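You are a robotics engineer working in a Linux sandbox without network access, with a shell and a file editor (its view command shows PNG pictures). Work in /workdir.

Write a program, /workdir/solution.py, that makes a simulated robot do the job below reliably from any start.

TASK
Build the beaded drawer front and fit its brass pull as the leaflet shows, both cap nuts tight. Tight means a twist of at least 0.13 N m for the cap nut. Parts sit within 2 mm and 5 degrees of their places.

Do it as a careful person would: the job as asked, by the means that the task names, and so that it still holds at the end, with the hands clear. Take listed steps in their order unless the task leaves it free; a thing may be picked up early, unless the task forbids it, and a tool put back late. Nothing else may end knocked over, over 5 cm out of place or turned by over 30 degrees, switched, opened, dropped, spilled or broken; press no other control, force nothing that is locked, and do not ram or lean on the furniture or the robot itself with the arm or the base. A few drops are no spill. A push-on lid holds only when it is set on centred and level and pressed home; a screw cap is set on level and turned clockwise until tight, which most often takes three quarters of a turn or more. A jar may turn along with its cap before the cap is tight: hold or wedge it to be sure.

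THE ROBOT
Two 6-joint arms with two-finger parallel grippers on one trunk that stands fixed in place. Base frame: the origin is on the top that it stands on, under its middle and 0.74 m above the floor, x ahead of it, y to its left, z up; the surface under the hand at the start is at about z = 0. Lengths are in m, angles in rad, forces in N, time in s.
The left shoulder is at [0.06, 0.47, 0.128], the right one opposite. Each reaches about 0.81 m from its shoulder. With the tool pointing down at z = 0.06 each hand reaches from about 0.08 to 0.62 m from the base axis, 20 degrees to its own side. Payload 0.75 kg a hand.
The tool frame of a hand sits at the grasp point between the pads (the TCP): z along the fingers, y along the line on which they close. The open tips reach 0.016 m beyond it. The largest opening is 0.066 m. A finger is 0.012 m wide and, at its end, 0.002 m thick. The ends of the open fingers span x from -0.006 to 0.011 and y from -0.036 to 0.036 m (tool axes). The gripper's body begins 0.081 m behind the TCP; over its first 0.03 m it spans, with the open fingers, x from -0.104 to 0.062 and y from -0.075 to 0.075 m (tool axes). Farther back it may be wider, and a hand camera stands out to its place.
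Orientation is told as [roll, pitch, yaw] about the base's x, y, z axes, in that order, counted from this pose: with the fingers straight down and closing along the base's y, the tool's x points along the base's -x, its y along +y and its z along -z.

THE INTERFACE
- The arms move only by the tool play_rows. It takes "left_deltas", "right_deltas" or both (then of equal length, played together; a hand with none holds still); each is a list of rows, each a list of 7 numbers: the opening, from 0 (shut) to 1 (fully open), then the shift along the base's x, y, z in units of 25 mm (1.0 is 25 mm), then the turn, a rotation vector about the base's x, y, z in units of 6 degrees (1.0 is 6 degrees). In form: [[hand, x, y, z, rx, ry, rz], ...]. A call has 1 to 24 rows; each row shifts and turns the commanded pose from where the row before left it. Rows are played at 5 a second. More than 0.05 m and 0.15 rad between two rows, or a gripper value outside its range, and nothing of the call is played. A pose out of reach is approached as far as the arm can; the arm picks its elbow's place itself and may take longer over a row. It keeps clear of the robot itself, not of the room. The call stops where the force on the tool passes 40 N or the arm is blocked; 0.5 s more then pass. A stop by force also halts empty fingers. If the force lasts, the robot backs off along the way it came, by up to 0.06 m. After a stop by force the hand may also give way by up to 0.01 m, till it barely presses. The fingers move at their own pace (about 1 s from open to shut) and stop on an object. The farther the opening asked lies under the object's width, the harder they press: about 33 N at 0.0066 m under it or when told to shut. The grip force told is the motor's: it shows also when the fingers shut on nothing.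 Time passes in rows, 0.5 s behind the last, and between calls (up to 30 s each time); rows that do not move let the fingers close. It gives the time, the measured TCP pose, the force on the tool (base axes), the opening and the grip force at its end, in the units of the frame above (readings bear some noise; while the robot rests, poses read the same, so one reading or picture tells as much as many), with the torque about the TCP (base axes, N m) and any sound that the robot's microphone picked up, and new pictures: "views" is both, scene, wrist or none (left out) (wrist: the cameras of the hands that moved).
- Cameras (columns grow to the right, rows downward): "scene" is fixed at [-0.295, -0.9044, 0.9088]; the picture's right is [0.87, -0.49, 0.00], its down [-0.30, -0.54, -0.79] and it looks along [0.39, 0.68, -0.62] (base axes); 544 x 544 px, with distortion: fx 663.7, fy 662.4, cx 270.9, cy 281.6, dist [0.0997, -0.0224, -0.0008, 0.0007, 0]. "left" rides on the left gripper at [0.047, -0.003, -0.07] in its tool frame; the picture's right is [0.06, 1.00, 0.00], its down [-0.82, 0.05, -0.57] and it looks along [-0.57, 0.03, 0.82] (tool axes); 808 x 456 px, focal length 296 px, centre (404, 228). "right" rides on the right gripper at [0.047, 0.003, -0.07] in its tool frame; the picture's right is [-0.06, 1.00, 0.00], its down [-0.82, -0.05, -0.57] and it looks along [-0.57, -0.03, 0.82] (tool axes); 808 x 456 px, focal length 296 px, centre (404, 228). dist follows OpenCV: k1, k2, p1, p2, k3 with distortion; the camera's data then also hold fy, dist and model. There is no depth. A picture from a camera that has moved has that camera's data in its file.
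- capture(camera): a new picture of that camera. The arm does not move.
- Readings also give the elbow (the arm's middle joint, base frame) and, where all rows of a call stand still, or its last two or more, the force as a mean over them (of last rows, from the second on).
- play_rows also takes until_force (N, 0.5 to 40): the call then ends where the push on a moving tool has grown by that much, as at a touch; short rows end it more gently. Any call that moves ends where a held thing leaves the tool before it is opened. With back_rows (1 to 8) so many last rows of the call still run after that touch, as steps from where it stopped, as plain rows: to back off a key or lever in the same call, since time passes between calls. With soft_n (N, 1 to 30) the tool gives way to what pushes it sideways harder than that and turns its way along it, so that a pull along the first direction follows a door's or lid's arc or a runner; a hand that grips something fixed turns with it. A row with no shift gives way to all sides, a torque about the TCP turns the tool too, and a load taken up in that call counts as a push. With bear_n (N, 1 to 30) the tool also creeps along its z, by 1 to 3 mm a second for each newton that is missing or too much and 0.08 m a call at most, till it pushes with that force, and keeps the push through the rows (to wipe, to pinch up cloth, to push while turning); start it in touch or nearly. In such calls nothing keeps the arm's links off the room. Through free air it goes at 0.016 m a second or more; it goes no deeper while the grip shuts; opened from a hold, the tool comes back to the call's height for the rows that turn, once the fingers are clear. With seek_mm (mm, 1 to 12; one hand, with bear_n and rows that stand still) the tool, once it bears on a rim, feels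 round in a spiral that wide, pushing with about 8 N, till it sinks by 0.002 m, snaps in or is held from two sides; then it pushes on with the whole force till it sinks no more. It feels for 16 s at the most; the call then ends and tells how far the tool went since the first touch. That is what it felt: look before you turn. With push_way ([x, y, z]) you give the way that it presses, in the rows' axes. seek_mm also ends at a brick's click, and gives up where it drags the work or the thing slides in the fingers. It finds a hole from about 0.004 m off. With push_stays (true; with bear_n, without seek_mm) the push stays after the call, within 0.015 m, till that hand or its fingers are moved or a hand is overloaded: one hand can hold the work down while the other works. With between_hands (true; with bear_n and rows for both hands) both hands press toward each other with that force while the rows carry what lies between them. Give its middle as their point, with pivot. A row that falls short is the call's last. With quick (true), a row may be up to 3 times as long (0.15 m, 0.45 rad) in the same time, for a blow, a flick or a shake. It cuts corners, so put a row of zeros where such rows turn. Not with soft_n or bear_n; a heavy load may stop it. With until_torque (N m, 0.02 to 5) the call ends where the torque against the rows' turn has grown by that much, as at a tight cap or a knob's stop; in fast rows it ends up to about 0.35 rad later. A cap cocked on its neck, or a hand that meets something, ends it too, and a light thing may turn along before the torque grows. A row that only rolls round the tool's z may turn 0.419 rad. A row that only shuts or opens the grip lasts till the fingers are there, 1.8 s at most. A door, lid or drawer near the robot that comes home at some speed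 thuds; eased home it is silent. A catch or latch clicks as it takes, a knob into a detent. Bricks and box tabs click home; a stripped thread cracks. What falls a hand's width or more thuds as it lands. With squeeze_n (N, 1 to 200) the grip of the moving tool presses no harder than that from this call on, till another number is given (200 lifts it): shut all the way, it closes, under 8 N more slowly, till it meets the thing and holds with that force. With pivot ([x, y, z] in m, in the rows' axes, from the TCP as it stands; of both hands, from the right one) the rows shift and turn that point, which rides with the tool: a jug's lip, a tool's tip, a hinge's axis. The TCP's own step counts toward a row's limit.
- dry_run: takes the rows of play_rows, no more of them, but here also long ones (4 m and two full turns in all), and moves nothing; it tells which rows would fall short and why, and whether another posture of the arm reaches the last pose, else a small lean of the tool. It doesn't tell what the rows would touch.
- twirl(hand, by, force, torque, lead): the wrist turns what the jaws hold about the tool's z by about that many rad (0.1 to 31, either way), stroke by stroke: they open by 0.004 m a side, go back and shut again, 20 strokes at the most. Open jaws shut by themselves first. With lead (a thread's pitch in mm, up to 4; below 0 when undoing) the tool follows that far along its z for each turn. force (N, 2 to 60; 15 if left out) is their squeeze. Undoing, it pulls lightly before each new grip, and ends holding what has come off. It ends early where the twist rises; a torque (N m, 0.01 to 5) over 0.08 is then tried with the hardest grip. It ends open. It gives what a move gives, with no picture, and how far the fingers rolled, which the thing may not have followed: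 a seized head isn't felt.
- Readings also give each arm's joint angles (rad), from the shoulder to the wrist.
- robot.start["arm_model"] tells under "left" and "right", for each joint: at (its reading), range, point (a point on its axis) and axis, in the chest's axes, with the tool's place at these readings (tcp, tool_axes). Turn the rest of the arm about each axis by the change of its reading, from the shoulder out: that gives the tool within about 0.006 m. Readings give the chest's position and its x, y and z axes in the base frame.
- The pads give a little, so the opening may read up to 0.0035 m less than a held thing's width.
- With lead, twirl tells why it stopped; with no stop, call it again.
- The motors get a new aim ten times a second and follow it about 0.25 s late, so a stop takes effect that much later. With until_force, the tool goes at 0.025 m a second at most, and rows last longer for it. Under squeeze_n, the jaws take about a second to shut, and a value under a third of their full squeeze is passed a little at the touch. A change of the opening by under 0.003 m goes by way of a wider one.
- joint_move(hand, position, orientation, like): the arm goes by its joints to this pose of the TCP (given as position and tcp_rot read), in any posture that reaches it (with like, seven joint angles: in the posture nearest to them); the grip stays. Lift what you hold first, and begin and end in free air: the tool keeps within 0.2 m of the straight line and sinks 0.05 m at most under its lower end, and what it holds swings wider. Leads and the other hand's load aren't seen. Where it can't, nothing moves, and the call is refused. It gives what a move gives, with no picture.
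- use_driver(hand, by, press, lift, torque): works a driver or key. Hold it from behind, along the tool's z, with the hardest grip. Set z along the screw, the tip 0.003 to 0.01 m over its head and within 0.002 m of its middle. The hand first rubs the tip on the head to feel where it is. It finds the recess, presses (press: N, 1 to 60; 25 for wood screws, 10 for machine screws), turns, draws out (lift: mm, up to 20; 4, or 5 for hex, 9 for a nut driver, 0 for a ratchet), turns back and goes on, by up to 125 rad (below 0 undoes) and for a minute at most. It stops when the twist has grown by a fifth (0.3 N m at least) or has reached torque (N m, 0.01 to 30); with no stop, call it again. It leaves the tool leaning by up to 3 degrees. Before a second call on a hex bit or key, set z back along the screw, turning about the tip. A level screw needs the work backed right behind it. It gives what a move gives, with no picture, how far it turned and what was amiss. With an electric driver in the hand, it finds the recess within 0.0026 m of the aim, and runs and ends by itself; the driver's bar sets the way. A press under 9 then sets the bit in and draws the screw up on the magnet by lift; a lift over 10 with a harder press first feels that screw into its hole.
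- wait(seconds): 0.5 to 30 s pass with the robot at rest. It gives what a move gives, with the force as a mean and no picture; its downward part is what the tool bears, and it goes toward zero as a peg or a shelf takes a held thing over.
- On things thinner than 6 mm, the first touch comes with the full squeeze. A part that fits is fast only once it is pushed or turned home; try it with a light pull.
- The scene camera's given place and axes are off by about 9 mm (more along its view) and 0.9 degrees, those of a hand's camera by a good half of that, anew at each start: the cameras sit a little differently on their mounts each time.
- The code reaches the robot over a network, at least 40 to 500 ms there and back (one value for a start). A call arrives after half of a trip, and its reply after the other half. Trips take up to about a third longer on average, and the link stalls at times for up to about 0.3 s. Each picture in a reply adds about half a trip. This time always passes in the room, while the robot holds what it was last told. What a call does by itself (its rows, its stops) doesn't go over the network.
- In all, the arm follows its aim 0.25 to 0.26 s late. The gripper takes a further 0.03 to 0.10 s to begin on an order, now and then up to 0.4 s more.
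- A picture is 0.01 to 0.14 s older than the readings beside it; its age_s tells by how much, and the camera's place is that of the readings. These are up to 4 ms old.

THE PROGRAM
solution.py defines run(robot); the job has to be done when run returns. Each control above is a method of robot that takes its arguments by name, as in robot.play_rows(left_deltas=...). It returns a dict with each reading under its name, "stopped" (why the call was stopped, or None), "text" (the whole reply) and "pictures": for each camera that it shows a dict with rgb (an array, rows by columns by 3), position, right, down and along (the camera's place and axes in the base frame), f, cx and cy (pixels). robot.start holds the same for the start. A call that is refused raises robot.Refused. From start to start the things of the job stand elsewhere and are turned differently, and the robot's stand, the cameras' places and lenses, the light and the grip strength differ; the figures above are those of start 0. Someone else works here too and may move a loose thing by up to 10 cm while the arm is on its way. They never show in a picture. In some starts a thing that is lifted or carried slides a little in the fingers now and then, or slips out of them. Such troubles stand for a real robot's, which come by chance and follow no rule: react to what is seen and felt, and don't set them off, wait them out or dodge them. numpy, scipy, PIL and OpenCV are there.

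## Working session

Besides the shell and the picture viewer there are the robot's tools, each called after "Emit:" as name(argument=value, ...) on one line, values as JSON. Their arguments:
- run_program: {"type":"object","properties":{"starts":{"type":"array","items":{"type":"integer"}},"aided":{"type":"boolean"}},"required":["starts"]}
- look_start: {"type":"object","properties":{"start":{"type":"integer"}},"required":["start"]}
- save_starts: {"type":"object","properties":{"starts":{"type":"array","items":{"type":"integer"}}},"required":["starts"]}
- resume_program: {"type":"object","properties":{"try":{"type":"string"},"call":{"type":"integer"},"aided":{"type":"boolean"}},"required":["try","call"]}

Start 0 reads:
t: 0.0
left_position: [0.3511, 0.0274, 0.2115]
left_tcp_rot: [0.018, 0.012, -0.007]
left_ft_force: [0.4, -0.1, -0.3]
left_ft_torque: [0.09, 0.03, -0.03]
left_grip_width: 0.0659
left_grasp_force: 0.1
left_joint angles: [0.988, 0.82, 0.0, 0.332, 0.002, 2.011, 0.981]
left_elbow: [0.2023, 0.2509, 0.2875]
right_position: [0.3155, -0.2758, 0.3172]
right_tcp_rot: [-0.012, 0.014, 0.002]
right_ft_force: [0.2, 0.7, -0.7]
right_ft_torque: [0.01, 0.01, 0.01]
right_grip_width: 0.066
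right_grasp_force: 0.0
right_joint angles: [0.651, -0.075, 0.0, 1.358, 0.0, 1.878, 0.648]
right_elbow: [0.0898, -0.4485, 0.4319]
chest position: [0.0, 0.0, 0.128]
chest axes: [[1.0, 0.0, 0.0], [0.0, 1.0, 0.0], [0.0, 0.0, 1.0]]
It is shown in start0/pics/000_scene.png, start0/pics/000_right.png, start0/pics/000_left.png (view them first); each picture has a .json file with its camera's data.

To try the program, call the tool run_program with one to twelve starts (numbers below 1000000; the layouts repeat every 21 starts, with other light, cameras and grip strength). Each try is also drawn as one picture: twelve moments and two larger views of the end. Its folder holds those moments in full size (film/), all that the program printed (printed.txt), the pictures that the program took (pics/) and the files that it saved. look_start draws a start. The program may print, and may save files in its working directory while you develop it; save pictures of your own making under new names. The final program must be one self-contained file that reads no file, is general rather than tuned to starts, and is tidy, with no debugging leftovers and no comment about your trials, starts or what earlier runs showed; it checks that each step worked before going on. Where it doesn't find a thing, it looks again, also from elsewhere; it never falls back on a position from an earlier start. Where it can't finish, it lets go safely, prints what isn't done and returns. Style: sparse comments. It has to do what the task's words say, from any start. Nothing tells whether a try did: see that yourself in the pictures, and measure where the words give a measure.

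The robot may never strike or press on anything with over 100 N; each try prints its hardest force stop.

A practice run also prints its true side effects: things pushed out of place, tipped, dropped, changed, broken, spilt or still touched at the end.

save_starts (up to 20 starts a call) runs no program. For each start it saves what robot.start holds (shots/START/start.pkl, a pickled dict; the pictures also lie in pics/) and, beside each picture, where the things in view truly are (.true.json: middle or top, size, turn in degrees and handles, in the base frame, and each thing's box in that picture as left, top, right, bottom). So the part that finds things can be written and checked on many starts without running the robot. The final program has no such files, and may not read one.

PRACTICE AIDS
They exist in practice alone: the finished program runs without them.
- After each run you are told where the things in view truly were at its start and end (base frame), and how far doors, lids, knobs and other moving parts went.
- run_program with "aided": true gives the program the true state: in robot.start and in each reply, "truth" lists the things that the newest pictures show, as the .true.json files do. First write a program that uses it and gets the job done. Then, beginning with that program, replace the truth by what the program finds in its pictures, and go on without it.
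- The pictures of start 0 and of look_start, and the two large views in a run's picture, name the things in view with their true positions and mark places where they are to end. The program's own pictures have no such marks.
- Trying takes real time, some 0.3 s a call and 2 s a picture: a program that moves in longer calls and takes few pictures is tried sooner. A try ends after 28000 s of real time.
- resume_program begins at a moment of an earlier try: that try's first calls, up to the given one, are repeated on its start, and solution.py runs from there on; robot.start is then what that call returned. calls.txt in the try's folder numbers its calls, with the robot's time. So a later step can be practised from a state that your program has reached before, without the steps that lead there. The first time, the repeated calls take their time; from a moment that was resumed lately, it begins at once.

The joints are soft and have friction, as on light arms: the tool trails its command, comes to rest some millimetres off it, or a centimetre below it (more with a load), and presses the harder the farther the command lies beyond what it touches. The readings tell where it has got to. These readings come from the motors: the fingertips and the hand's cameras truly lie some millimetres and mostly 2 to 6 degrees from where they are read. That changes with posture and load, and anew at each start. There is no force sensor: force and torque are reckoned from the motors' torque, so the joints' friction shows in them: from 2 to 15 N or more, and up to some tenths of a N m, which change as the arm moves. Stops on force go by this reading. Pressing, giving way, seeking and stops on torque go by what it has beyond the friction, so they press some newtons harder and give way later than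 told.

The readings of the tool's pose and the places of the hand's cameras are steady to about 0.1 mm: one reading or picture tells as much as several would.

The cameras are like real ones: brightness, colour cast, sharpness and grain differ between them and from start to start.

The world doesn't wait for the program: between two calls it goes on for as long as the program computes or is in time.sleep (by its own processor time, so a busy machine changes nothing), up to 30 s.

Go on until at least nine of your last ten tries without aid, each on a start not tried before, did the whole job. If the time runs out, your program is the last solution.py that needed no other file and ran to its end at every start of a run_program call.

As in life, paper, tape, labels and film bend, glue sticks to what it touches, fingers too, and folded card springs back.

```bash
cd /workdir; ls -laR . | head -50; cat start0/pics/*.json; nproc; free -g; python3 -c "import cv2, numpy, scipy; print(cv2.__version__, numpy.__version__, scipy.__version__)"; pip list 2>/dev/null
```

```text
.:
total 16
drwxr-xr-x  4 agent agent 4096 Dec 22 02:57 .
drwxr-xr-x 22 root  root  4096 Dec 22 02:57 ..
drwxr-xr-x  2 agent agent 4096 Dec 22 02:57 pics
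drwxr-xr-x  3 agent agent 4096 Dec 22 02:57 start0

./pics:
total 8
drwxr-xr-x 2 agent agent 4096 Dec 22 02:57 .
drwxr-xr-x 4 agent agent 4096 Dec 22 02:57 ..

./start0:
total 12
drwxr-xr-x 3 agent agent 4096 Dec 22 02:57 .
drwxr-xr-x 4 agent agent 4096 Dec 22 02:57 ..
drwxr-xr-x 2 agent agent 4096 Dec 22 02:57 pics

./start0/pics:
total 1396
drwxr-xr-x 2 agent agent   4096 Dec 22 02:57 .
drwxr-xr-x 3 agent agent   4096 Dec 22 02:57 ..
-rw-r--r-- 1 agent agent    197 Jan  1  1970 000_left.json
-rw-r--r-- 1 agent agent 463617 Jan  1  1970 000_left.png
-rw-r--r-- 1 agent agent    200 Jan  1  1970 000_right.json
-rw-r--r-- 1 agent agent 484872 Jan  1  1970 000_right.png
-rw-r--r-- 1 agent agent    277 Jan  1  1970 000_scene.json
-rw-r--r-- 1 agent agent 453753 Jan  1  1970 000_scene.png
{"position": [0.3054, 0.0237, 0.2818], "right": [-0.0532, 0.9984, 0.0184], "down": [0.824, 0.0335, 0.5656], "along": [0.5641, 0.0452, -0.8245], "f": 295.9, "cx": 404.0, "cy": 228.0, "age_s": 0.025}{"position": [0.2691, -0.2728, 0.3877], "right": [0.0562, 0.9984, -0.0128], "down": [0.8252, -0.0393, 0.5634], "along": [0.562, -0.0422, -0.8261], "f": 295.9, "cx": 404.0, "cy": 228.0, "age_s": 0.027}{"position": [-0.295, -0.9044, 0.9088], "right": [0.8709, -0.4914, 0.0], "down": [-0.3036, -0.538, -0.7864], "along": [0.3865, 0.6849, -0.6178], "f": 663.7, "cx": 270.9, "cy": 281.6, "fy": 662.4, "dist": [0.0997, -0.0224, -0.0008, 0.0007, 0], "model": "radial", "age_s": 0.031}2
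               total        used        free      shared  buff/cache   available
Mem:               3           0           3           0           0           3
Swap:              0           0           0
4.12.0 2.3.5 1.16.1
```

View /workdir/start0/pics/000_scene.png

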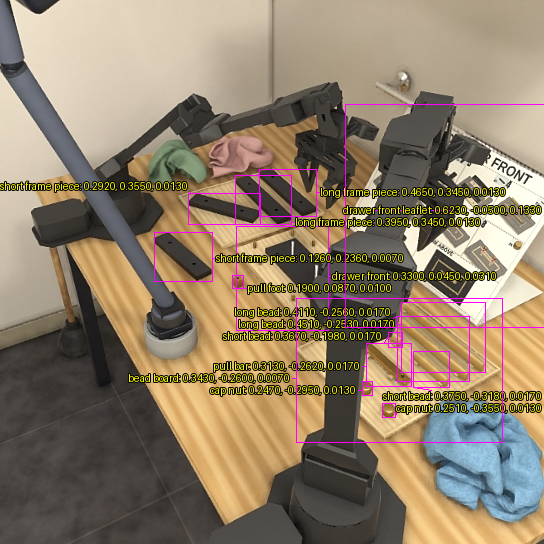

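View /workdir/start0/pics/000_right.png

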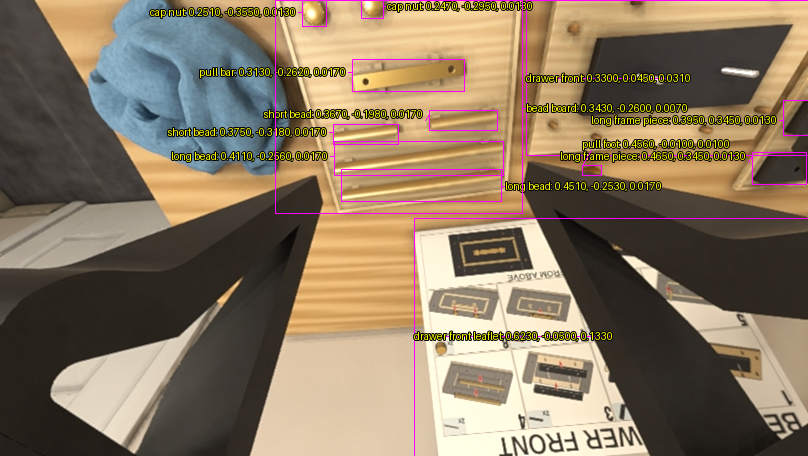

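View /workdir/start0/pics/000_left.png

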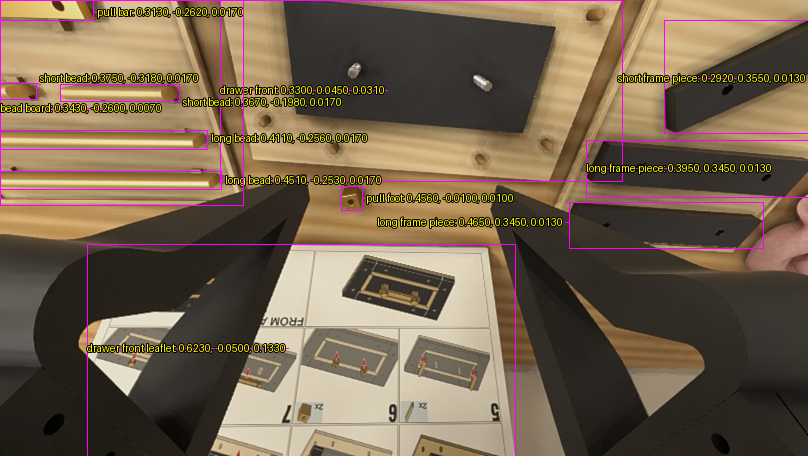

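Emit:
save_starts(starts=[0,1,2,3,4,5,6,7,8,9,10,11,12,13,14,15,16,17,18,19])

```text
shots/0: start.pkl, pics/000_scene.true.json, pics/000_right.true.json, pics/000_left.true.json
shots/1: start.pkl, pics/000_scene.true.json, pics/000_right.true.json, pics/000_left.true.json
shots/2: start.pkl, pics/000_scene.true.json, pics/000_right.true.json, pics/000_left.true.json
shots/3: start.pkl, pics/000_scene.true.json, pics/000_right.true.json, pics/000_left.true.json
shots/4: start.pkl, pics/000_scene.true.json, pics/000_right.true.json, pics/000_left.true.json
shots/5: start.pkl, pics/000_scene.true.json, pics/000_right.true.json, pics/000_left.true.json
shots/6: start.pkl, pics/000_scene.true.json, pics/000_right.true.json, pics/000_left.true.json
shots/7: start.pkl, pics/000_scene.true.json, pics/000_right.true.json, pics/000_left.true.json
shots/8: start.pkl, pics/000_scene.true.json, pics/000_right.true.json, pics/000_left.true.json
shots/9: start.pkl, pics/000_scene.true.json, pics/000_right.true.json, pics/000_left.true.json
shots/10: start.pkl, pics/000_scene.true.json, pics/000_right.true.json, pics/000_left.true.json
shots/11: start.pkl, pics/000_scene.true.json, pics/000_right.true.json, pics/000_left.true.json
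shots/12: start.pkl, pics/000_scene.true.json, pics/000_right.true.json, pics/000_left.true.json
shots/13: start.pkl, pics/000_scene.true.json, pics/000_right.true.json, pics/000_left.true.json
shots/14: start.pkl, pics/000_scene.true.json, pics/000_right.true.json, pics/000_left.true.json
shots/15: start.pkl, pics/000_scene.true.json, pics/000_right.true.json, pics/000_left.true.json
shots/16: start.pkl, pics/000_scene.true.json, pics/000_right.true.json, pics/000_left.true.json
shots/17: start.pkl, pics/000_scene.true.json, pics/000_right.true.json, pics/000_left.true.json
shots/18: start.pkl, pics/000_scene.true.json, pics/000_right.true.json, pics/000_left.true.json
shots/19: start.pkl, pics/000_scene.true.json, pics/000_right.true.json, pics/000_left.true.json
```

```bash
cd /workdir; ls shots/0 shots/0/pics; cat shots/0/pics/000_scene.true.json; echo; python3 -c "
import pickle
s=pickle.load(open('shots/0/start.pkl','rb'))
for k,v in s.items():
    if k=='pictures':
        for c,p in v.items(): print(c,{a:(b.shape if hasattr(b,'shape') else b) for a,b in p.items()})
    else: print(k,type(v),v)
"
```

```text
shots/0:
pics
start.pkl

shots/0/pics:
000_left.json
000_left.png
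000_left.true.json
000_right.json
000_right.png
000_right.true.json
000_scene.json
000_scene.png
000_scene.true.json
{"time_s": 0.0, "things": [{"name": "drawer front", "centre": [0.33, 0.045, 0.031], "size": [0.3, 0.18, 0.062], "yaw": -90.0, "tilt": 0, "foot_top_z": [0.0, 0.062], "box": [236, 226, 328, 330]}, {"name": "short frame piece", "centre": [0.292, 0.355, 0.013], "size": [0.18, 0.04, 0.014], "yaw": 124.0, "tilt": 0, "foot_top_z": [0.006, 0.02], "box": [188, 193, 260, 224]}, {"name": "long frame piece", "centre": [0.395, 0.345, 0.013], "size": [0.218, 0.04, 0.014], "yaw": -90.0, "tilt": 0, "foot_top_z": [0.006, 0.02], "box": [235, 175, 291, 224]}, {"name": "long bead", "centre": [0.451, -0.253, 0.017], "size": [0.218, 0.009, 0.022], "yaw": -86.0, "tilt": 0, "foot_top_z": [0.006, 0.028], "box": [401, 302, 485, 372]}, {"name": "short bead", "centre": [0.367, -0.198, 0.017], "size": [0.079, 0.009, 0.022], "yaw": -86.0, "tilt": 0, "foot_top_z": [0.006, 0.028], "box": [388, 332, 402, 347]}, {"name": "pull foot", "centre": [0.19, 0.087, 0.01], "size": [0.016, 0.016, 0.02], "yaw": -89.0, "tilt": 0, "foot_top_z": [0.0, 0.02], "box": [232, 275, 243, 288]}, {"name": "short frame piece", "centre": [0.126, 0.236, 0.007], "size": [0.18, 0.04, 0.014], "yaw": 98.0, "tilt": 0, "foot_top_z": [0.0, 0.014], "box": [154, 232, 212, 281]}, {"name": "long frame piece", "centre": [0.465, 0.345, 0.013], "size": [0.218, 0.04, 0.014], "yaw": -90.0, "tilt": 0, "foot_top_z": [0.006, 0.02], "box": [259, 169, 316, 216]}, {"name": "long bead", "centre": [0.411, -0.256, 0.017], "size": [0.218, 0.009, 0.022], "yaw": -86.0, "tilt": 0, "foot_top_z": [0.006, 0.028], "box": [397, 316, 469, 381]}, {"name": "short bead", "centre": [0.375, -0.318, 0.017], "size": [0.079, 0.009, 0.022], "yaw": -86.0, "tilt":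 0, "foot_top_z": [0.006, 0.028], "box": [413, 351, 449, 387]}, {"name": "pull foot", "centre": [0.456, -0.01, 0.01], "size": [0.016, 0.016, 0.02], "yaw": -74.0, "tilt": 0, "foot_top_z": [0.0, 0.02]}, {"name": "pull bar", "centre": [0.313, -0.262, 0.017], "size": [0.124, 0.016, 0.008], "yaw": -86.0, "tilt": 0, "foot_top_z": [0.013, 0.021], "box": [366, 343, 411, 386]}, {"name": "cap nut", "centre": [0.247, -0.295, 0.013], "size": [0.021, 0.021, 0.014], "yaw": -86.0, "tilt": 0, "foot_top_z": [0.006, 0.021], "box": [362, 381, 372, 395]}, {"name": "cap nut", "centre": [0.251, -0.355, 0.013], "size": [0.021, 0.021, 0.014], "yaw": -86.0, "tilt": 0, "foot_top_z": [0.006, 0.021], "box": [382, 403, 395, 417]}, {"name": "drawer front leaflet", "centre": [0.623, -0.05, 0.133], "size": [0.42, 0.193, 0.265], "yaw": -87.0, "tilt": 0, "foot_top_z": [0.0, 0.265], "box": [345, 104, 556, 327]}, {"name": "bead board", "centre": [0.343, -0.26, 0.007], "size": [0.25, 0.28, 0.013], "yaw": -86.0, "tilt": 0, "foot_top_z": [0.0, 0.013], "box": [296, 298, 502, 442]}]}
stopped <class 'NoneType'> None
text <class 'str'> t: 0.0
left_position: [0.3511, 0.0274, 0.2115]
left_tcp_rot: [0.018, 0.012, -0.007]
left_ft_force: [0.4, -0.1, -0.3]
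left_ft_torque: [0.09, 0.03, -0.03]
left_grip_width: 0.0659
left_grasp_force: 0.1
left_joint angles: [0.988, 0.82, 0.0, 0.332, 0.002, 2.011, 0.981]
left_elbow: [0.2023, 0.2509, 0.2875]
right_position: [0.3155, -0.2758, 0.3172]
right_tcp_rot: [-0.012, 0.014, 0.002]
right_ft_force: [0.2, 0.7, -0.7]
right_ft_torque: [0.01, 0.01, 0.01]
right_grip_width: 0.066
right_grasp_force: 0.0
right_joint angles: [0.651, -0.075, 0.0, 1.358, 0.0, 1.878, 0.648]
right_elbow: [0.0898, -0.4485, 0.4319]
chest position: [0.0, 0.0, 0.128]
chest axes: [[1.0, 0.0, 0.0], [0.0, 1.0, 0.0], [0.0, 0.0, 1.0]]
t <class 'float'> 0.0
left_position <class 'list'> [0.3511, 0.0274, 0.2115]
left_tcp_rot <class 'list'> [0.018, 0.012, -0.007]
left_ft_force <class 'list'> [0.4, -0.1, -0.3]
left_ft_torque <class 'list'> [0.09, 0.03, -0.03]
left_grip_width <class 'float'> 0.0659
left_grasp_force <class 'float'> 0.1
left_joint angles <class 'list'> [0.988, 0.82, 0.0, 0.332, 0.002, 2.011, 0.981]
left_elbow <class 'list'> [0.2023, 0.2509, 0.2875]
right_position <class 'list'> [0.3155, -0.2758, 0.3172]
right_tcp_rot <class 'list'> [-0.012, 0.014, 0.002]
right_ft_force <class 'list'> [0.2, 0.7, -0.7]
right_ft_torque <class 'list'> [0.01, 0.01, 0.01]
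right_grip_width <class 'float'> 0.066
right_grasp_force <class 'float'> 0.0
right_joint angles <class 'list'> [0.651, -0.075, 0.0, 1.358, 0.0, 1.878, 0.648]
right_elbow <class 'list'> [0.0898, -0.4485, 0.4319]
chest position <class 'list'> [0.0, 0.0, 0.128]
chest axes <class 'list'> [[1.0, 0.0, 0.0], [0.0, 1.0, 0.0], [0.0, 0.0, 1.0]]
scene {'position': (3,), 'right': (3,), 'down': (3,), 'along': (3,), 'f': 663.7, 'cx': 270.9, 'cy': 281.6, 'fy': 662.4, 'dist': (5,), 'model': 'radial', 'age_s': 0.031, 'rgb': (544, 544, 3)}
right {'position': (3,), 'right': (3,), 'down': (3,), 'along': (3,), 'f': 295.9, 'cx': 404.0, 'cy': 228.0, 'age_s': 0.027, 'rgb': (456, 808, 3)}
left {'position': (3,), 'right': (3,), 'down': (3,), 'along': (3,), 'f': 295.9, 'cx': 404.0, 'cy': 228.0, 'age_s': 0.025, 'rgb': (456, 808, 3)}
arm_model <class 'dict'> {'left': {'at': [0.98838, 0.81996, 0.0, 0.33249, 0.00105, 2.01149, 0.98088], 'range': [[-3.05433, 3.05433], [-1.81514, 1.22173], [0.0, 0.0], [0.03491, 3.10669], [-3.05433, 3.05433], [-1.8326, 2.19911], [-3.05433, 3.05433]], 'point': [[0.06, 0.47, -0.048], [0.06, 0.47, 0.0], [0.06, 0.47, 0.0], [0.203, 0.2529, 0.1612], [0.3035, 0.1003, 0.2424], [0.3537, 0.0239, 0.2831], [0.3524, 0.0258, 0.1783]], 'axis': [[0.0, 0.0, -1.0], [0.8352, 0.55, 0.0], [0.0, 0.0, 0.0], [0.8352, 0.55, 0.0], [-0.5025, 0.7631, -0.4063], [0.8354, 0.5496, -0.001], [0.013, -0.018, 0.9998]], 'slides': [False, False, False, False, False, False, False], 'tcp': [0.3512, 0.0275, 0.0834], 'tool_axes': [[-0.9999, 0.0071, 0.0124], [0.0073, 0.9998, 0.0179], [-0.0122, 0.018, -0.9998]]}, 'right': {'at': [0.65031, -0.07435, 0.0, 1.35734, -0.00035, 1.8785, 0.64682], 'range': [[-3.05433, 3.05433], [-1.81514, 1.22173], [0.0, 0.0], [0.03491, 3.10669], [-3.05433, 3.05433], [-1.8326, 2.19911], [-3.05433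, 3.05433]], 'point': [[0.06, -0.47, -0.048], [0.06, -0.47, 0.0], [0.06, -0.47, 0.0], [0.0895, -0.4476, 0.3036], [0.2421, -0.3314, 0.3604], [0.3185, -0.2734, 0.3888], [0.3168, -0.2747, 0.2841]], 'axis': [[0.0, 0.0, 1.0], [-0.6054, 0.7959, 0.0], [0.0, 0.0, 0.0], [-0.6054, 0.7959, 0.0], [0.7631, 0.5805, 0.2839], [-0.6054, 0.7959, -0.0003], [-0.0155, -0.0122, -0.9998]], 'slides': [False, False, False, False, False, False, False], 'tcp': [0.3154, -0.2758, 0.1891], 'tool_axes': [[-0.9999, -0.0025, 0.0148], [-0.0027, 0.9999, -0.0122], [-0.0148, -0.0122, -0.9998]]}}
```

View /workdir/shots/0/pics/000_scene.png

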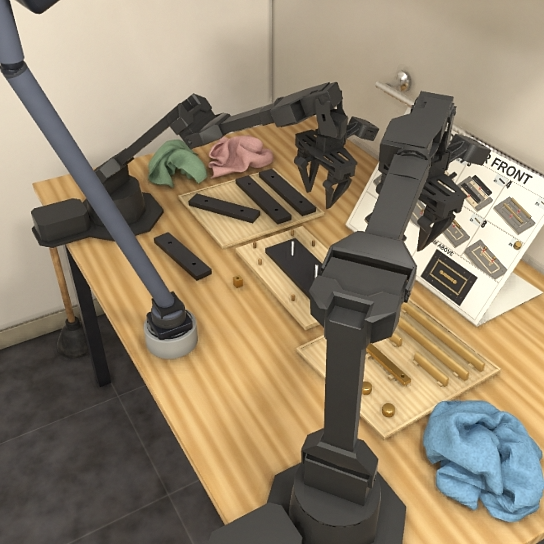

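```bash
cd /workdir; mkdir -p tmp; cat > tmp/mont.py <<'E'
import cv2,numpy as np,sys
def mont(files,cols,out,scale=1.0):
    ims=[cv2.imread(f) if isinstance(f,str) else f for f in files]
    ims=[cv2.resize(i,None,fx=scale,fy=scale,interpolation=cv2.INTER_AREA if scale<1 else cv2.INTER_CUBIC) for i in ims]
    h=max(i.shape[0] for i in ims);w=max(i.shape[1] for i in ims)
    rows=(len(ims)+cols-1)//cols
    M=np.zeros((rows*h,cols*w,3),np.uint8)
    for k,i in enumerate(ims):
        M[k//cols*h:k//cols*h+i.shape[0],k%cols*w:k%cols*w+i.shape[1]]=i
    cv2.imwrite(out,M)
if __name__=='__main__':
    mont(sys.argv[4:],int(sys.argv[2]),sys.argv[1],float(sys.argv[3]))
E
python3 tmp/mont.py tmp/a.png 3 1 shots/{1,2,3,4,5,6,7,8,9}/pics/000_scene.png
python3 - <<'E'
import json,pickle
for s in range(20):
    T={}
    for c in ['scene','left','right']:
        for t in json.load(open(f'shots/{s}/pics/000_{c}.true.json'))['things']:
            T[(t['name'],tuple(t['centre']))]=t
    st=pickle.load(open(f'shots/{s}/start.pkl','rb'))
    print('---',s,st['left_position'],st['right_position'],st['pictures']['scene']['position'], st['arm_model']['left']['point'][0], st['arm_model']['right']['point'][0])
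    if s<5:
      for k in sorted(T): 
        t=T[k];print('  ',t['name'],t['centre'],t['size'],t['yaw'],t['tilt'])
E
```

```text
--- 0 [0.3511, 0.0274, 0.2115] [0.3155, -0.2758, 0.3172] [-0.295  -0.9044  0.9088] [0.06, 0.47, -0.048] [0.06, -0.47, -0.048]
   bead board [0.343, -0.26, 0.007] [0.25, 0.28, 0.013] -86.0 0
   cap nut [0.247, -0.295, 0.013] [0.021, 0.021, 0.014] -86.0 0
   cap nut [0.251, -0.355, 0.013] [0.021, 0.021, 0.014] -86.0 0
   drawer front [0.33, 0.045, 0.031] [0.3, 0.18, 0.062] -90.0 0
   drawer front leaflet [0.623, -0.05, 0.133] [0.42, 0.193, 0.265] -87.0 0
   long bead [0.411, -0.256, 0.017] [0.218, 0.009, 0.022] -86.0 0
   long bead [0.451, -0.253, 0.017] [0.218, 0.009, 0.022] -86.0 0
   long frame piece [0.395, 0.345, 0.013] [0.218, 0.04, 0.014] -90.0 0
   long frame piece [0.465, 0.345, 0.013] [0.218, 0.04, 0.014] -90.0 0
   pull bar [0.313, -0.262, 0.017] [0.124, 0.016, 0.008] -86.0 0
   pull foot [0.19, 0.087, 0.01] [0.016, 0.016, 0.02] -89.0 0
   pull foot [0.456, -0.01, 0.01] [0.016, 0.016, 0.02] -74.0 0
   short bead [0.367, -0.198, 0.017] [0.079, 0.009, 0.022] -86.0 0
   short bead [0.375, -0.318, 0.017] [0.079, 0.009, 0.022] -86.0 0
   short frame piece [0.126, 0.236, 0.007] [0.18, 0.04, 0.014] 98.0 0
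   short frame piece [0.292, 0.355, 0.013] [0.18, 0.04, 0.014] 124.0 0
--- 1 [0.396, 0.4689, 0.2915] [0.2796, -0.4324, 0.298] [0.0115 0.5911 0.9949] [0.06, 0.47, -0.048] [0.06, -0.47, -0.048]
   cap nut [0.243, -0.449, 0.013] [0.021, 0.021, 0.014] -93.0 0
   cap nut [0.26, -0.405, 0.013] [0.021, 0.021, 0.014] -117.0 0
   drawer front [0.347, -0.041, 0.031] [0.3, 0.18, 0.062] -178.0 0Traceback (most recent call last):
  File "<stdin>", line 11, in <module>
KeyError: 'size'
```

View /workdir/tmp/a.png

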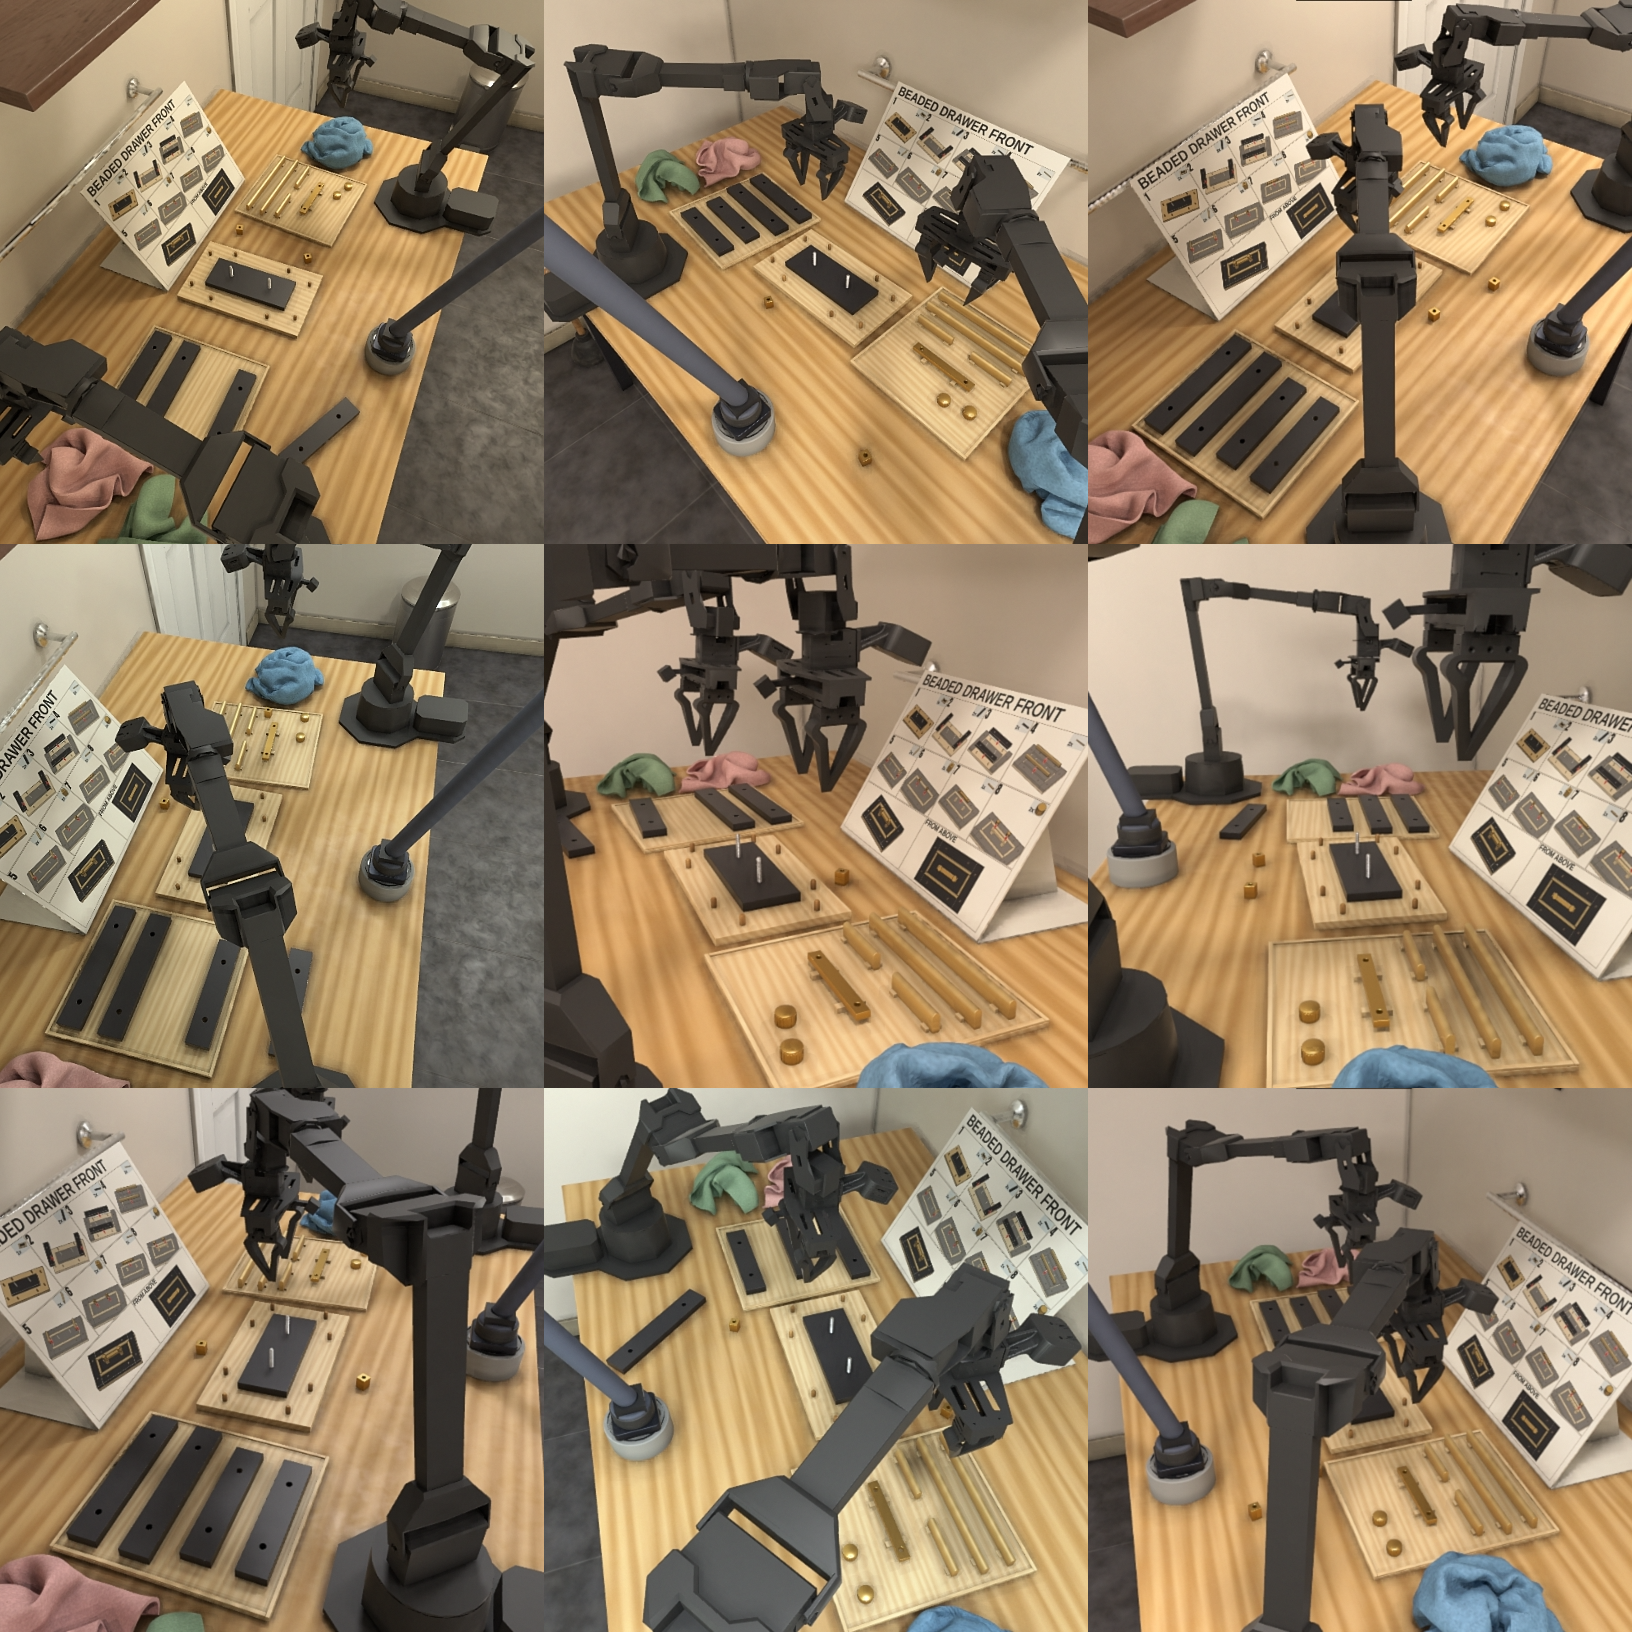

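```bash
cd /workdir; cat > tmp/lay.py <<'E'
import json,pickle,sys
ab={'drawer front':'DF','short frame piece':'SF','long frame piece':'LF','long bead':'LB','short bead':'SB','pull foot':'ft','pull bar':'bar','cap nut':'nut','drawer front leaflet':'leaf','bead board':'BB'}
for s in map(int,sys.argv[1:]):
    T={}
    for c in ['scene','left','right']:
        for t in json.load(open(f'shots/{s}/pics/000_{c}.true.json'))['things']:
            T[(t['name'],tuple(t.get('centre',t.get('top',[0]))))]=t
    st=pickle.load(open(f'shots/{s}/start.pkl','rb'))
    o=[]
    for k in sorted(T):
        t=T[k]
        if 'centre' in t and 'yaw' in t:
            c=t['centre'];o.append(f"{ab.get(t['name'],t['name'])}({c[0]*1e3:.0f},{c[1]*1e3:.0f},{c[2]*1e3:.0f};{t['yaw']:.0f})")
        else: o.append(str({a:b for a,b in t.items() if a!='box'}))
    print(s,' '.join(o))
E
python3 tmp/lay.py $(seq 0 19)
```

```text
0 BB(343,-260,7;-86) nut(247,-295,13;-86) nut(251,-355,13;-86) DF(330,45,31;-90) leaf(623,-50,133;-87) LB(411,-256,17;-86) LB(451,-253,17;-86) LF(395,345,13;-90) LF(465,345,13;-90) bar(313,-262,17;-86) ft(190,87,10;-89) ft(456,-10,10;-74) SB(367,-198,17;-86) SB(375,-318,17;-86) SF(126,236,7;98) SF(292,355,13;124)
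1 nut(243,-449,13;-93) nut(260,-405,13;-117) DF(347,-41,31;-178) {'name': 'fingertip towel', 'centre': [0.28, 0.51, 0.023], 'corners': [[0.208, 0.437, 0.01], [0.319, 0.418, 0.007], [0.347, 0.596, 0.008], [0.222, 0.557, 0.007]], 'top_z': 0.056} {'name': 'fingertip towel', 'centre': [0.454, 0.479, 0.019], 'corners': [[0.334, 0.417, 0.003], [0.496, 0.403, 0.018], [0.546, 0.474, 0.003], [0.453, 0.584, 0.016]], 'top_z': 0.056} LB(414,-371,17;-93) LB(454,-374,17;-93) LF(391,263,13;-88) LF(461,266,13;-88) bar(316,-366,17;-93) ft(253,-173,10;-52) ft(448,-192,10;-72) SB(370,-429,17;-93) SB(378,-309,17;-93) SF(73,225,7;-117) SF(251,258,13;-88)
2 BB(360,-155,7;-90) nut(278,-197,13;-128) nut(290,-240,13;-26) DF(335,141,31;-88) frame board(337,446,5;-95) LB(428,-155,17;-90) LB(468,-155,17;-90) LF(372,443,13;-95) LF(442,437,13;-95) bar(330,-155,17;-90) ft(105,-174,10;-109) ft(199,183,10;-112) SB(388,-215,17;-90) SB(388,-95,17;-90) SF(232,455,13;-95) SF(302,449,13;-95)
3 BB(354,-214,7;-91) nut(254,-299,13;-91) nut(256,-239,13;-91) DF(358,89,31;-91) leaf(640,73,133;-90) LB(422,-215,17;-91) LB(462,-216,17;-91) LF(400,409,13;-90) LF(470,409,13;-90) bar(324,-213,17;-91) ft(166,-83,10;-11) ft(220,49,10;73) SB(381,-274,17;-91) SB(383,-154,17;-91) SF(260,410,13;-90) SF(330,410,13;-90)
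4 BB(338,-310,7;-87) nut(241,-344,13;-87) nut(245,-416,13;-176) DF(333,-9,31;-90) leaf(617,39,133;-88) LB(405,-306,17;-87) LB(445,-304,17;-87) LF(393,295,13;-90) LF(463,295,13;-90) bar(308,-312,17;-87) ft(337,-408,16;-7) ft(486,-75,10;-89) SB(362,-249,17;-87) SB(369,-369,17;-87) SF(124,279,7;91) SF(253,296,13;-90)
5 BB(360,-305,7;-90) {'name': 'blue pyjama top', 'centre': [0.324, -0.55, 0.029], 'corners': [[0.226, -0.555, 0.006], [0.298, -0.656, 0.002], [0.42, -0.585, 0.002], [0.331, -0.452, 0.036]], 'top_z': 0.091} nut(249,-384,13;-31) nut(262,-333,13;-90) DF(330,-5,31;-90) frame board(346,306,5;-86) LB(428,-305,17;-90) LB(468,-305,17;-90) LF(381,308,13;-86) LF(450,313,13;-86) bar(330,-305,17;-90) ft(455,-51,10;40) SB(388,-365,17;-90) SB(388,-245,17;-90) SF(109,290,7;-80) SF(245,314,13;88)
6 nut(243,-398,13;-89) nut(245,-458,13;-89) DF(337,-52,31;-86) {'name': 'fingertip towel', 'centre': [0.28, 0.51, 0.023], 'corners': [[0.208, 0.437, 0.01], [0.319, 0.418, 0.007], [0.347, 0.596, 0.008], [0.222, 0.557, 0.007]], 'top_z': 0.056} {'name': 'fingertip towel', 'centre': [0.454, 0.479, 0.019], 'corners': [[0.334, 0.417, 0.003], [0.496, 0.403, 0.018], [0.546, 0.474, 0.003], [0.453, 0.584, 0.016]], 'top_z': 0.056} LB(409,-366,17;-89) LB(449,-365,17;-89) LF(395,245,13;-90) LF(465,245,13;-90) bar(311,-368,17;-89) ft(168,-96,10;77) ft(175,22,10;-155) SB(368,-307,17;-89) SB(370,-427,17;-89) SF(138,237,7;77) SF(325,245,13;-90)
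7 BB(361,-210,7;-88) {'name': 'blue pyjama top', 'centre': [0.324, -0.45, 0.029], 'corners': [[0.226, -0.455, 0.006], [0.298, -0.556, 0.002], [0.42, -0.485, 0.002], [0.331, -0.352, 0.036]], 'top_z': 0.091} nut(264,-242,13;-88) DF(330,95,31;-90) leaf(627,117,133;-92) LB(428,-208,17;-88) LB(468,-206,17;-88) LF(383,406,13;-93) LF(453,402,13;-93) bar(331,-212,17;-88) ft(185,120,10;60) ft(464,108,10;-174) SB(386,-149,17;-88) SB(391,-269,17;-88) SF(243,414,13;-93) SF(313,410,13;-93)
8 BB(351,-265,7;-90) {'name': 'blue pyjama top', 'centre': [0.324, -0.5, 0.029], 'corners': [[0.226, -0.505, 0.006], [0.298, -0.606, 0.002], [0.42, -0.535, 0.002], [0.331, -0.402, 0.036]], 'top_z': 0.091} nut(253,-353,13;-90) nut(253,-293,13;-90) DF(356,52,31;-91) LB(419,-264,17;-90) LB(459,-264,17;-90) LF(59,215,7;38) LF(465,345,13;-90) bar(321,-265,17;-90) ft(195,182,10;149) ft(489,-112,10;124) SB(378,-204,17;-90) SB(379,-324,17;-90) SF(255,345,13;-90) SF(363,358,13;89)
9 BB(360,-155,7;-90) {'name': 'blue pyjama top', 'centre': [0.324, -0.4, 0.029], 'corners': [[0.226, -0.405, 0.006], [0.298, -0.506, 0.002], [0.42, -0.435, 0.002], [0.331, -0.302, 0.036]], 'top_z': 0.091} nut(262,-243,13;-90) nut(262,-183,13;-90) DF(330,145,31;-90) LB(428,-155,17;-90) LB(468,-155,17;-90) LF(386,443,13;-91) LF(456,441,13;-91) bar(330,-155,17;-90) ft(93,-108,10;-170) ft(202,-47,10;89) SB(388,-215,17;-90) SB(388,-95,17;-90) SF(246,446,13;-91) SF(316,444,13;-91)
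10 BB(310,-205,7;-90) nut(194,-237,13;13) nut(211,-284,13;32) DF(280,95,31;-90) leaf(575,98,133;-89) LB(378,-205,17;-90) LB(418,-205,17;-90) LF(347,399,13;-90) LF(417,399,13;-90) bar(280,-205,17;-90) ft(300,-308,16;19) ft(415,-51,10;122) SB(338,-265,17;-90) SB(338,-145,17;-90) SF(62,258,7;113) SF(277,399,13;-90)
11 nut(268,-389,13;-90) nut(268,-329,13;-90) DF(324,16,31;-3) leaf(652,4,133;-87) frame board(360,295,5;-90) LB(434,-301,17;-90) LB(474,-300,17;-90) LF(395,295,13;-90) LF(465,295,13;-90) bar(336,-301,17;-90) ft(134,-87,10;-27) ft(364,-395,16;20) SB(393,-241,17;-90) SB(394,-361,17;-90) SF(140,291,7;-91) SF(325,295,13;-90)
12 BB(360,-205,7;-90) nut(246,-290,13;165) nut(262,-233,13;-90) DF(346,93,31;-91) leaf(657,65,133;-93) LB(428,-205,17;-90) LB(468,-205,17;-90) LF(395,395,13;-90) LF(465,395,13;-90) bar(330,-205,17;-90) ft(112,-81,10;-108) ft(218,41,10;156) SB(388,-265,17;-90) SB(388,-145,17;-90) SF(285,383,13;102) SF(575,407,7;-120)
13 BB(353,-271,7;-91) nut(253,-357,13;-91) nut(254,-297,13;-91) DF(310,61,31;13) frame board(352,352,5;-86) LB(421,-272,17;-91) LB(461,-273,17;-91) LF(387,354,13;-86) LF(457,359,13;-86) bar(323,-270,17;-91) ft(152,-87,10;37) ft(463,-101,10;-42) SB(380,-331,17;-91) SB(382,-211,17;-91) SF(247,345,13;-86) SF(317,350,13;-86)
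14 BB(310,-205,7;-90) nut(212,-293,13;-90) nut(212,-233,13;-90) DF(294,91,31;-87) leaf(569,144,133;-89) LB(378,-205,17;-90) LB(418,-205,17;-90) LF(346,409,13;-90) LF(416,409,13;-90) bar(280,-205,17;-90) ft(151,-176,10;149) ft(537,-198,10;30) SB(338,-265,17;-90) SB(338,-145,17;-90) SF(117,183,7;120) SF(214,416,13;82)
15 BB(358,-165,7;-93) nut(257,-248,13;-93) nut(259,-188,13;-93) DF(291,133,31;-162) leaf(644,211,133;-96) LB(426,-168,17;-93) LB(466,-169,17;-93) LF(377,454,13;-87) LF(446,458,13;-87) bar(328,-163,17;-93) ft(106,-91,10;-121) ft(139,-161,10;178) SB(384,-226,17;-93) SB(389,-106,17;-93) SF(237,446,13;-87) SF(307,450,13;-87)
16 BB(347,-258,7;-92) nut(242,-296,13;94) nut(247,-343,13;-92) DF(334,40,31;-91) leaf(636,48,133;-96) LB(415,-260,17;-92) LB(455,-261,17;-92) LF(395,345,13;-90) LF(465,345,13;-90) bar(317,-257,17;-92) ft(184,27,10;121) ft(207,-31,10;-157) SB(374,-319,17;-92) SB(377,-199,17;-92) SF(144,235,7;64) SF(255,345,13;-90)
17 BB(310,-205,7;-90) nut(212,-293,13;-90) nut(212,-233,13;-90) DF(280,95,31;-90) leaf(586,50,133;-88) LB(378,-205,17;-90) LB(418,-205,17;-90) LF(349,398,13;-90) LF(419,398,13;-90) bar(280,-205,17;-90) ft(79,-176,10;120) ft(519,-203,10;-110) SB(338,-265,17;-90) SB(338,-145,17;-90) SF(50,250,7;146) SF(279,398,13;-90)
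18 BB(360,-155,7;-90) {'name': 'blue pyjama top', 'centre': [0.324, -0.4, 0.029], 'corners': [[0.226, -0.405, 0.006], [0.298, -0.506, 0.002], [0.42, -0.435, 0.002], [0.331, -0.302, 0.036]], 'top_z': 0.091} nut(251,-182,13;92) nut(262,-243,13;-90) DF(338,166,31;21) LB(428,-155,17;-90) LB(468,-155,17;-90) LF(395,445,13;-90) LF(465,445,13;-90) bar(330,-155,17;-90) ft(364,-6,10;48) ft(540,-91,10;-95) SB(375,-76,17;-67) SB(388,-215,17;-90) SF(255,445,13;-90) SF(325,445,13;-90)
19 nut(262,-443,13;-90) nut(262,-383,13;-90) DF(330,-55,31;-90) {'name': 'fingertip towel', 'centre': [0.28, 0.51, 0.023], 'corners': [[0.208, 0.437, 0.01], [0.319, 0.418, 0.007], [0.347, 0.596, 0.008], [0.222, 0.557, 0.007]], 'top_z': 0.056} {'name': 'fingertip towel', 'centre': [0.454, 0.479, 0.019], 'corners': [[0.334, 0.417, 0.003], [0.496, 0.403, 0.018], [0.546, 0.474, 0.003], [0.453, 0.584, 0.016]], 'top_z': 0.056} LB(428,-355,17;-90) LB(468,-355,17;-90) LF(395,245,13;-90) LF(465,245,13;-90) bar(330,-355,17;-90) ft(180,-357,10;-59) ft(182,-183,10;105) SB(388,-415,17;-90) SB(388,-295,17;-90) SF(142,303,7;109) SF(325,245,13;-90)
```

```bash
cd /workdir; python3 tmp/mont.py tmp/a.png 3 1 shots/{10,11,12,13,14,15,17,18,19}/pics/000_scene.png
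```

```text
(no output)
```

View /workdir/tmp/a.png

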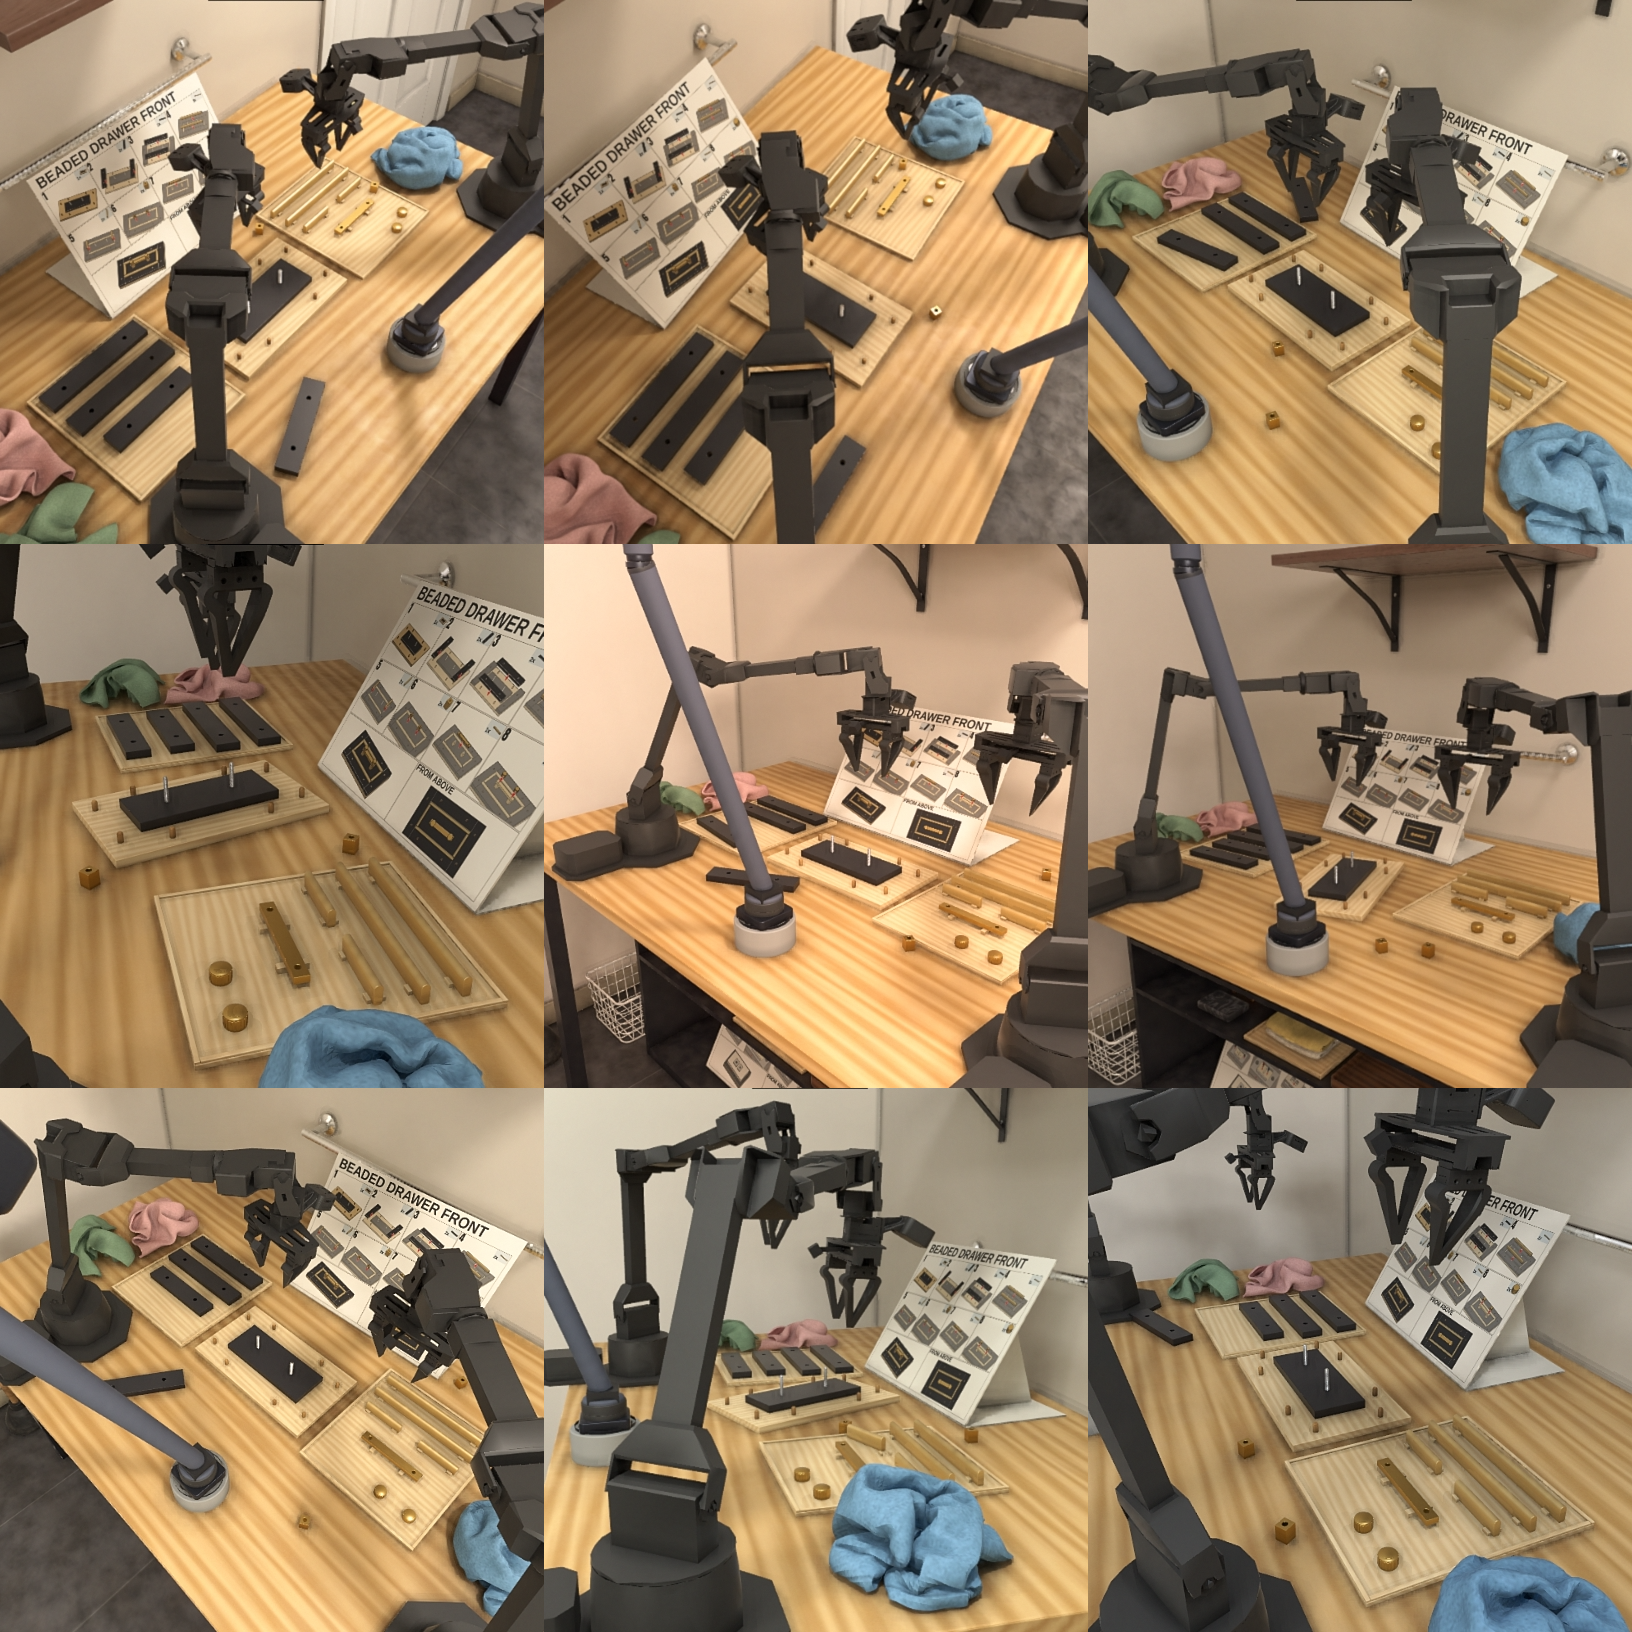

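Emit:
save_starts(starts=[20,21,22,23,42])

```text
shots/20: start.pkl, pics/000_scene.true.json, pics/000_right.true.json, pics/000_left.true.json
shots/21: start.pkl, pics/000_scene.true.json, pics/000_right.true.json, pics/000_left.true.json
shots/22: start.pkl, pics/000_scene.true.json, pics/000_right.true.json, pics/000_left.true.json
shots/23: start.pkl, pics/000_scene.true.json, pics/000_right.true.json, pics/000_left.true.json
shots/42: start.pkl, pics/000_scene.true.json, pics/000_right.true.json, pics/000_left.true.json
```

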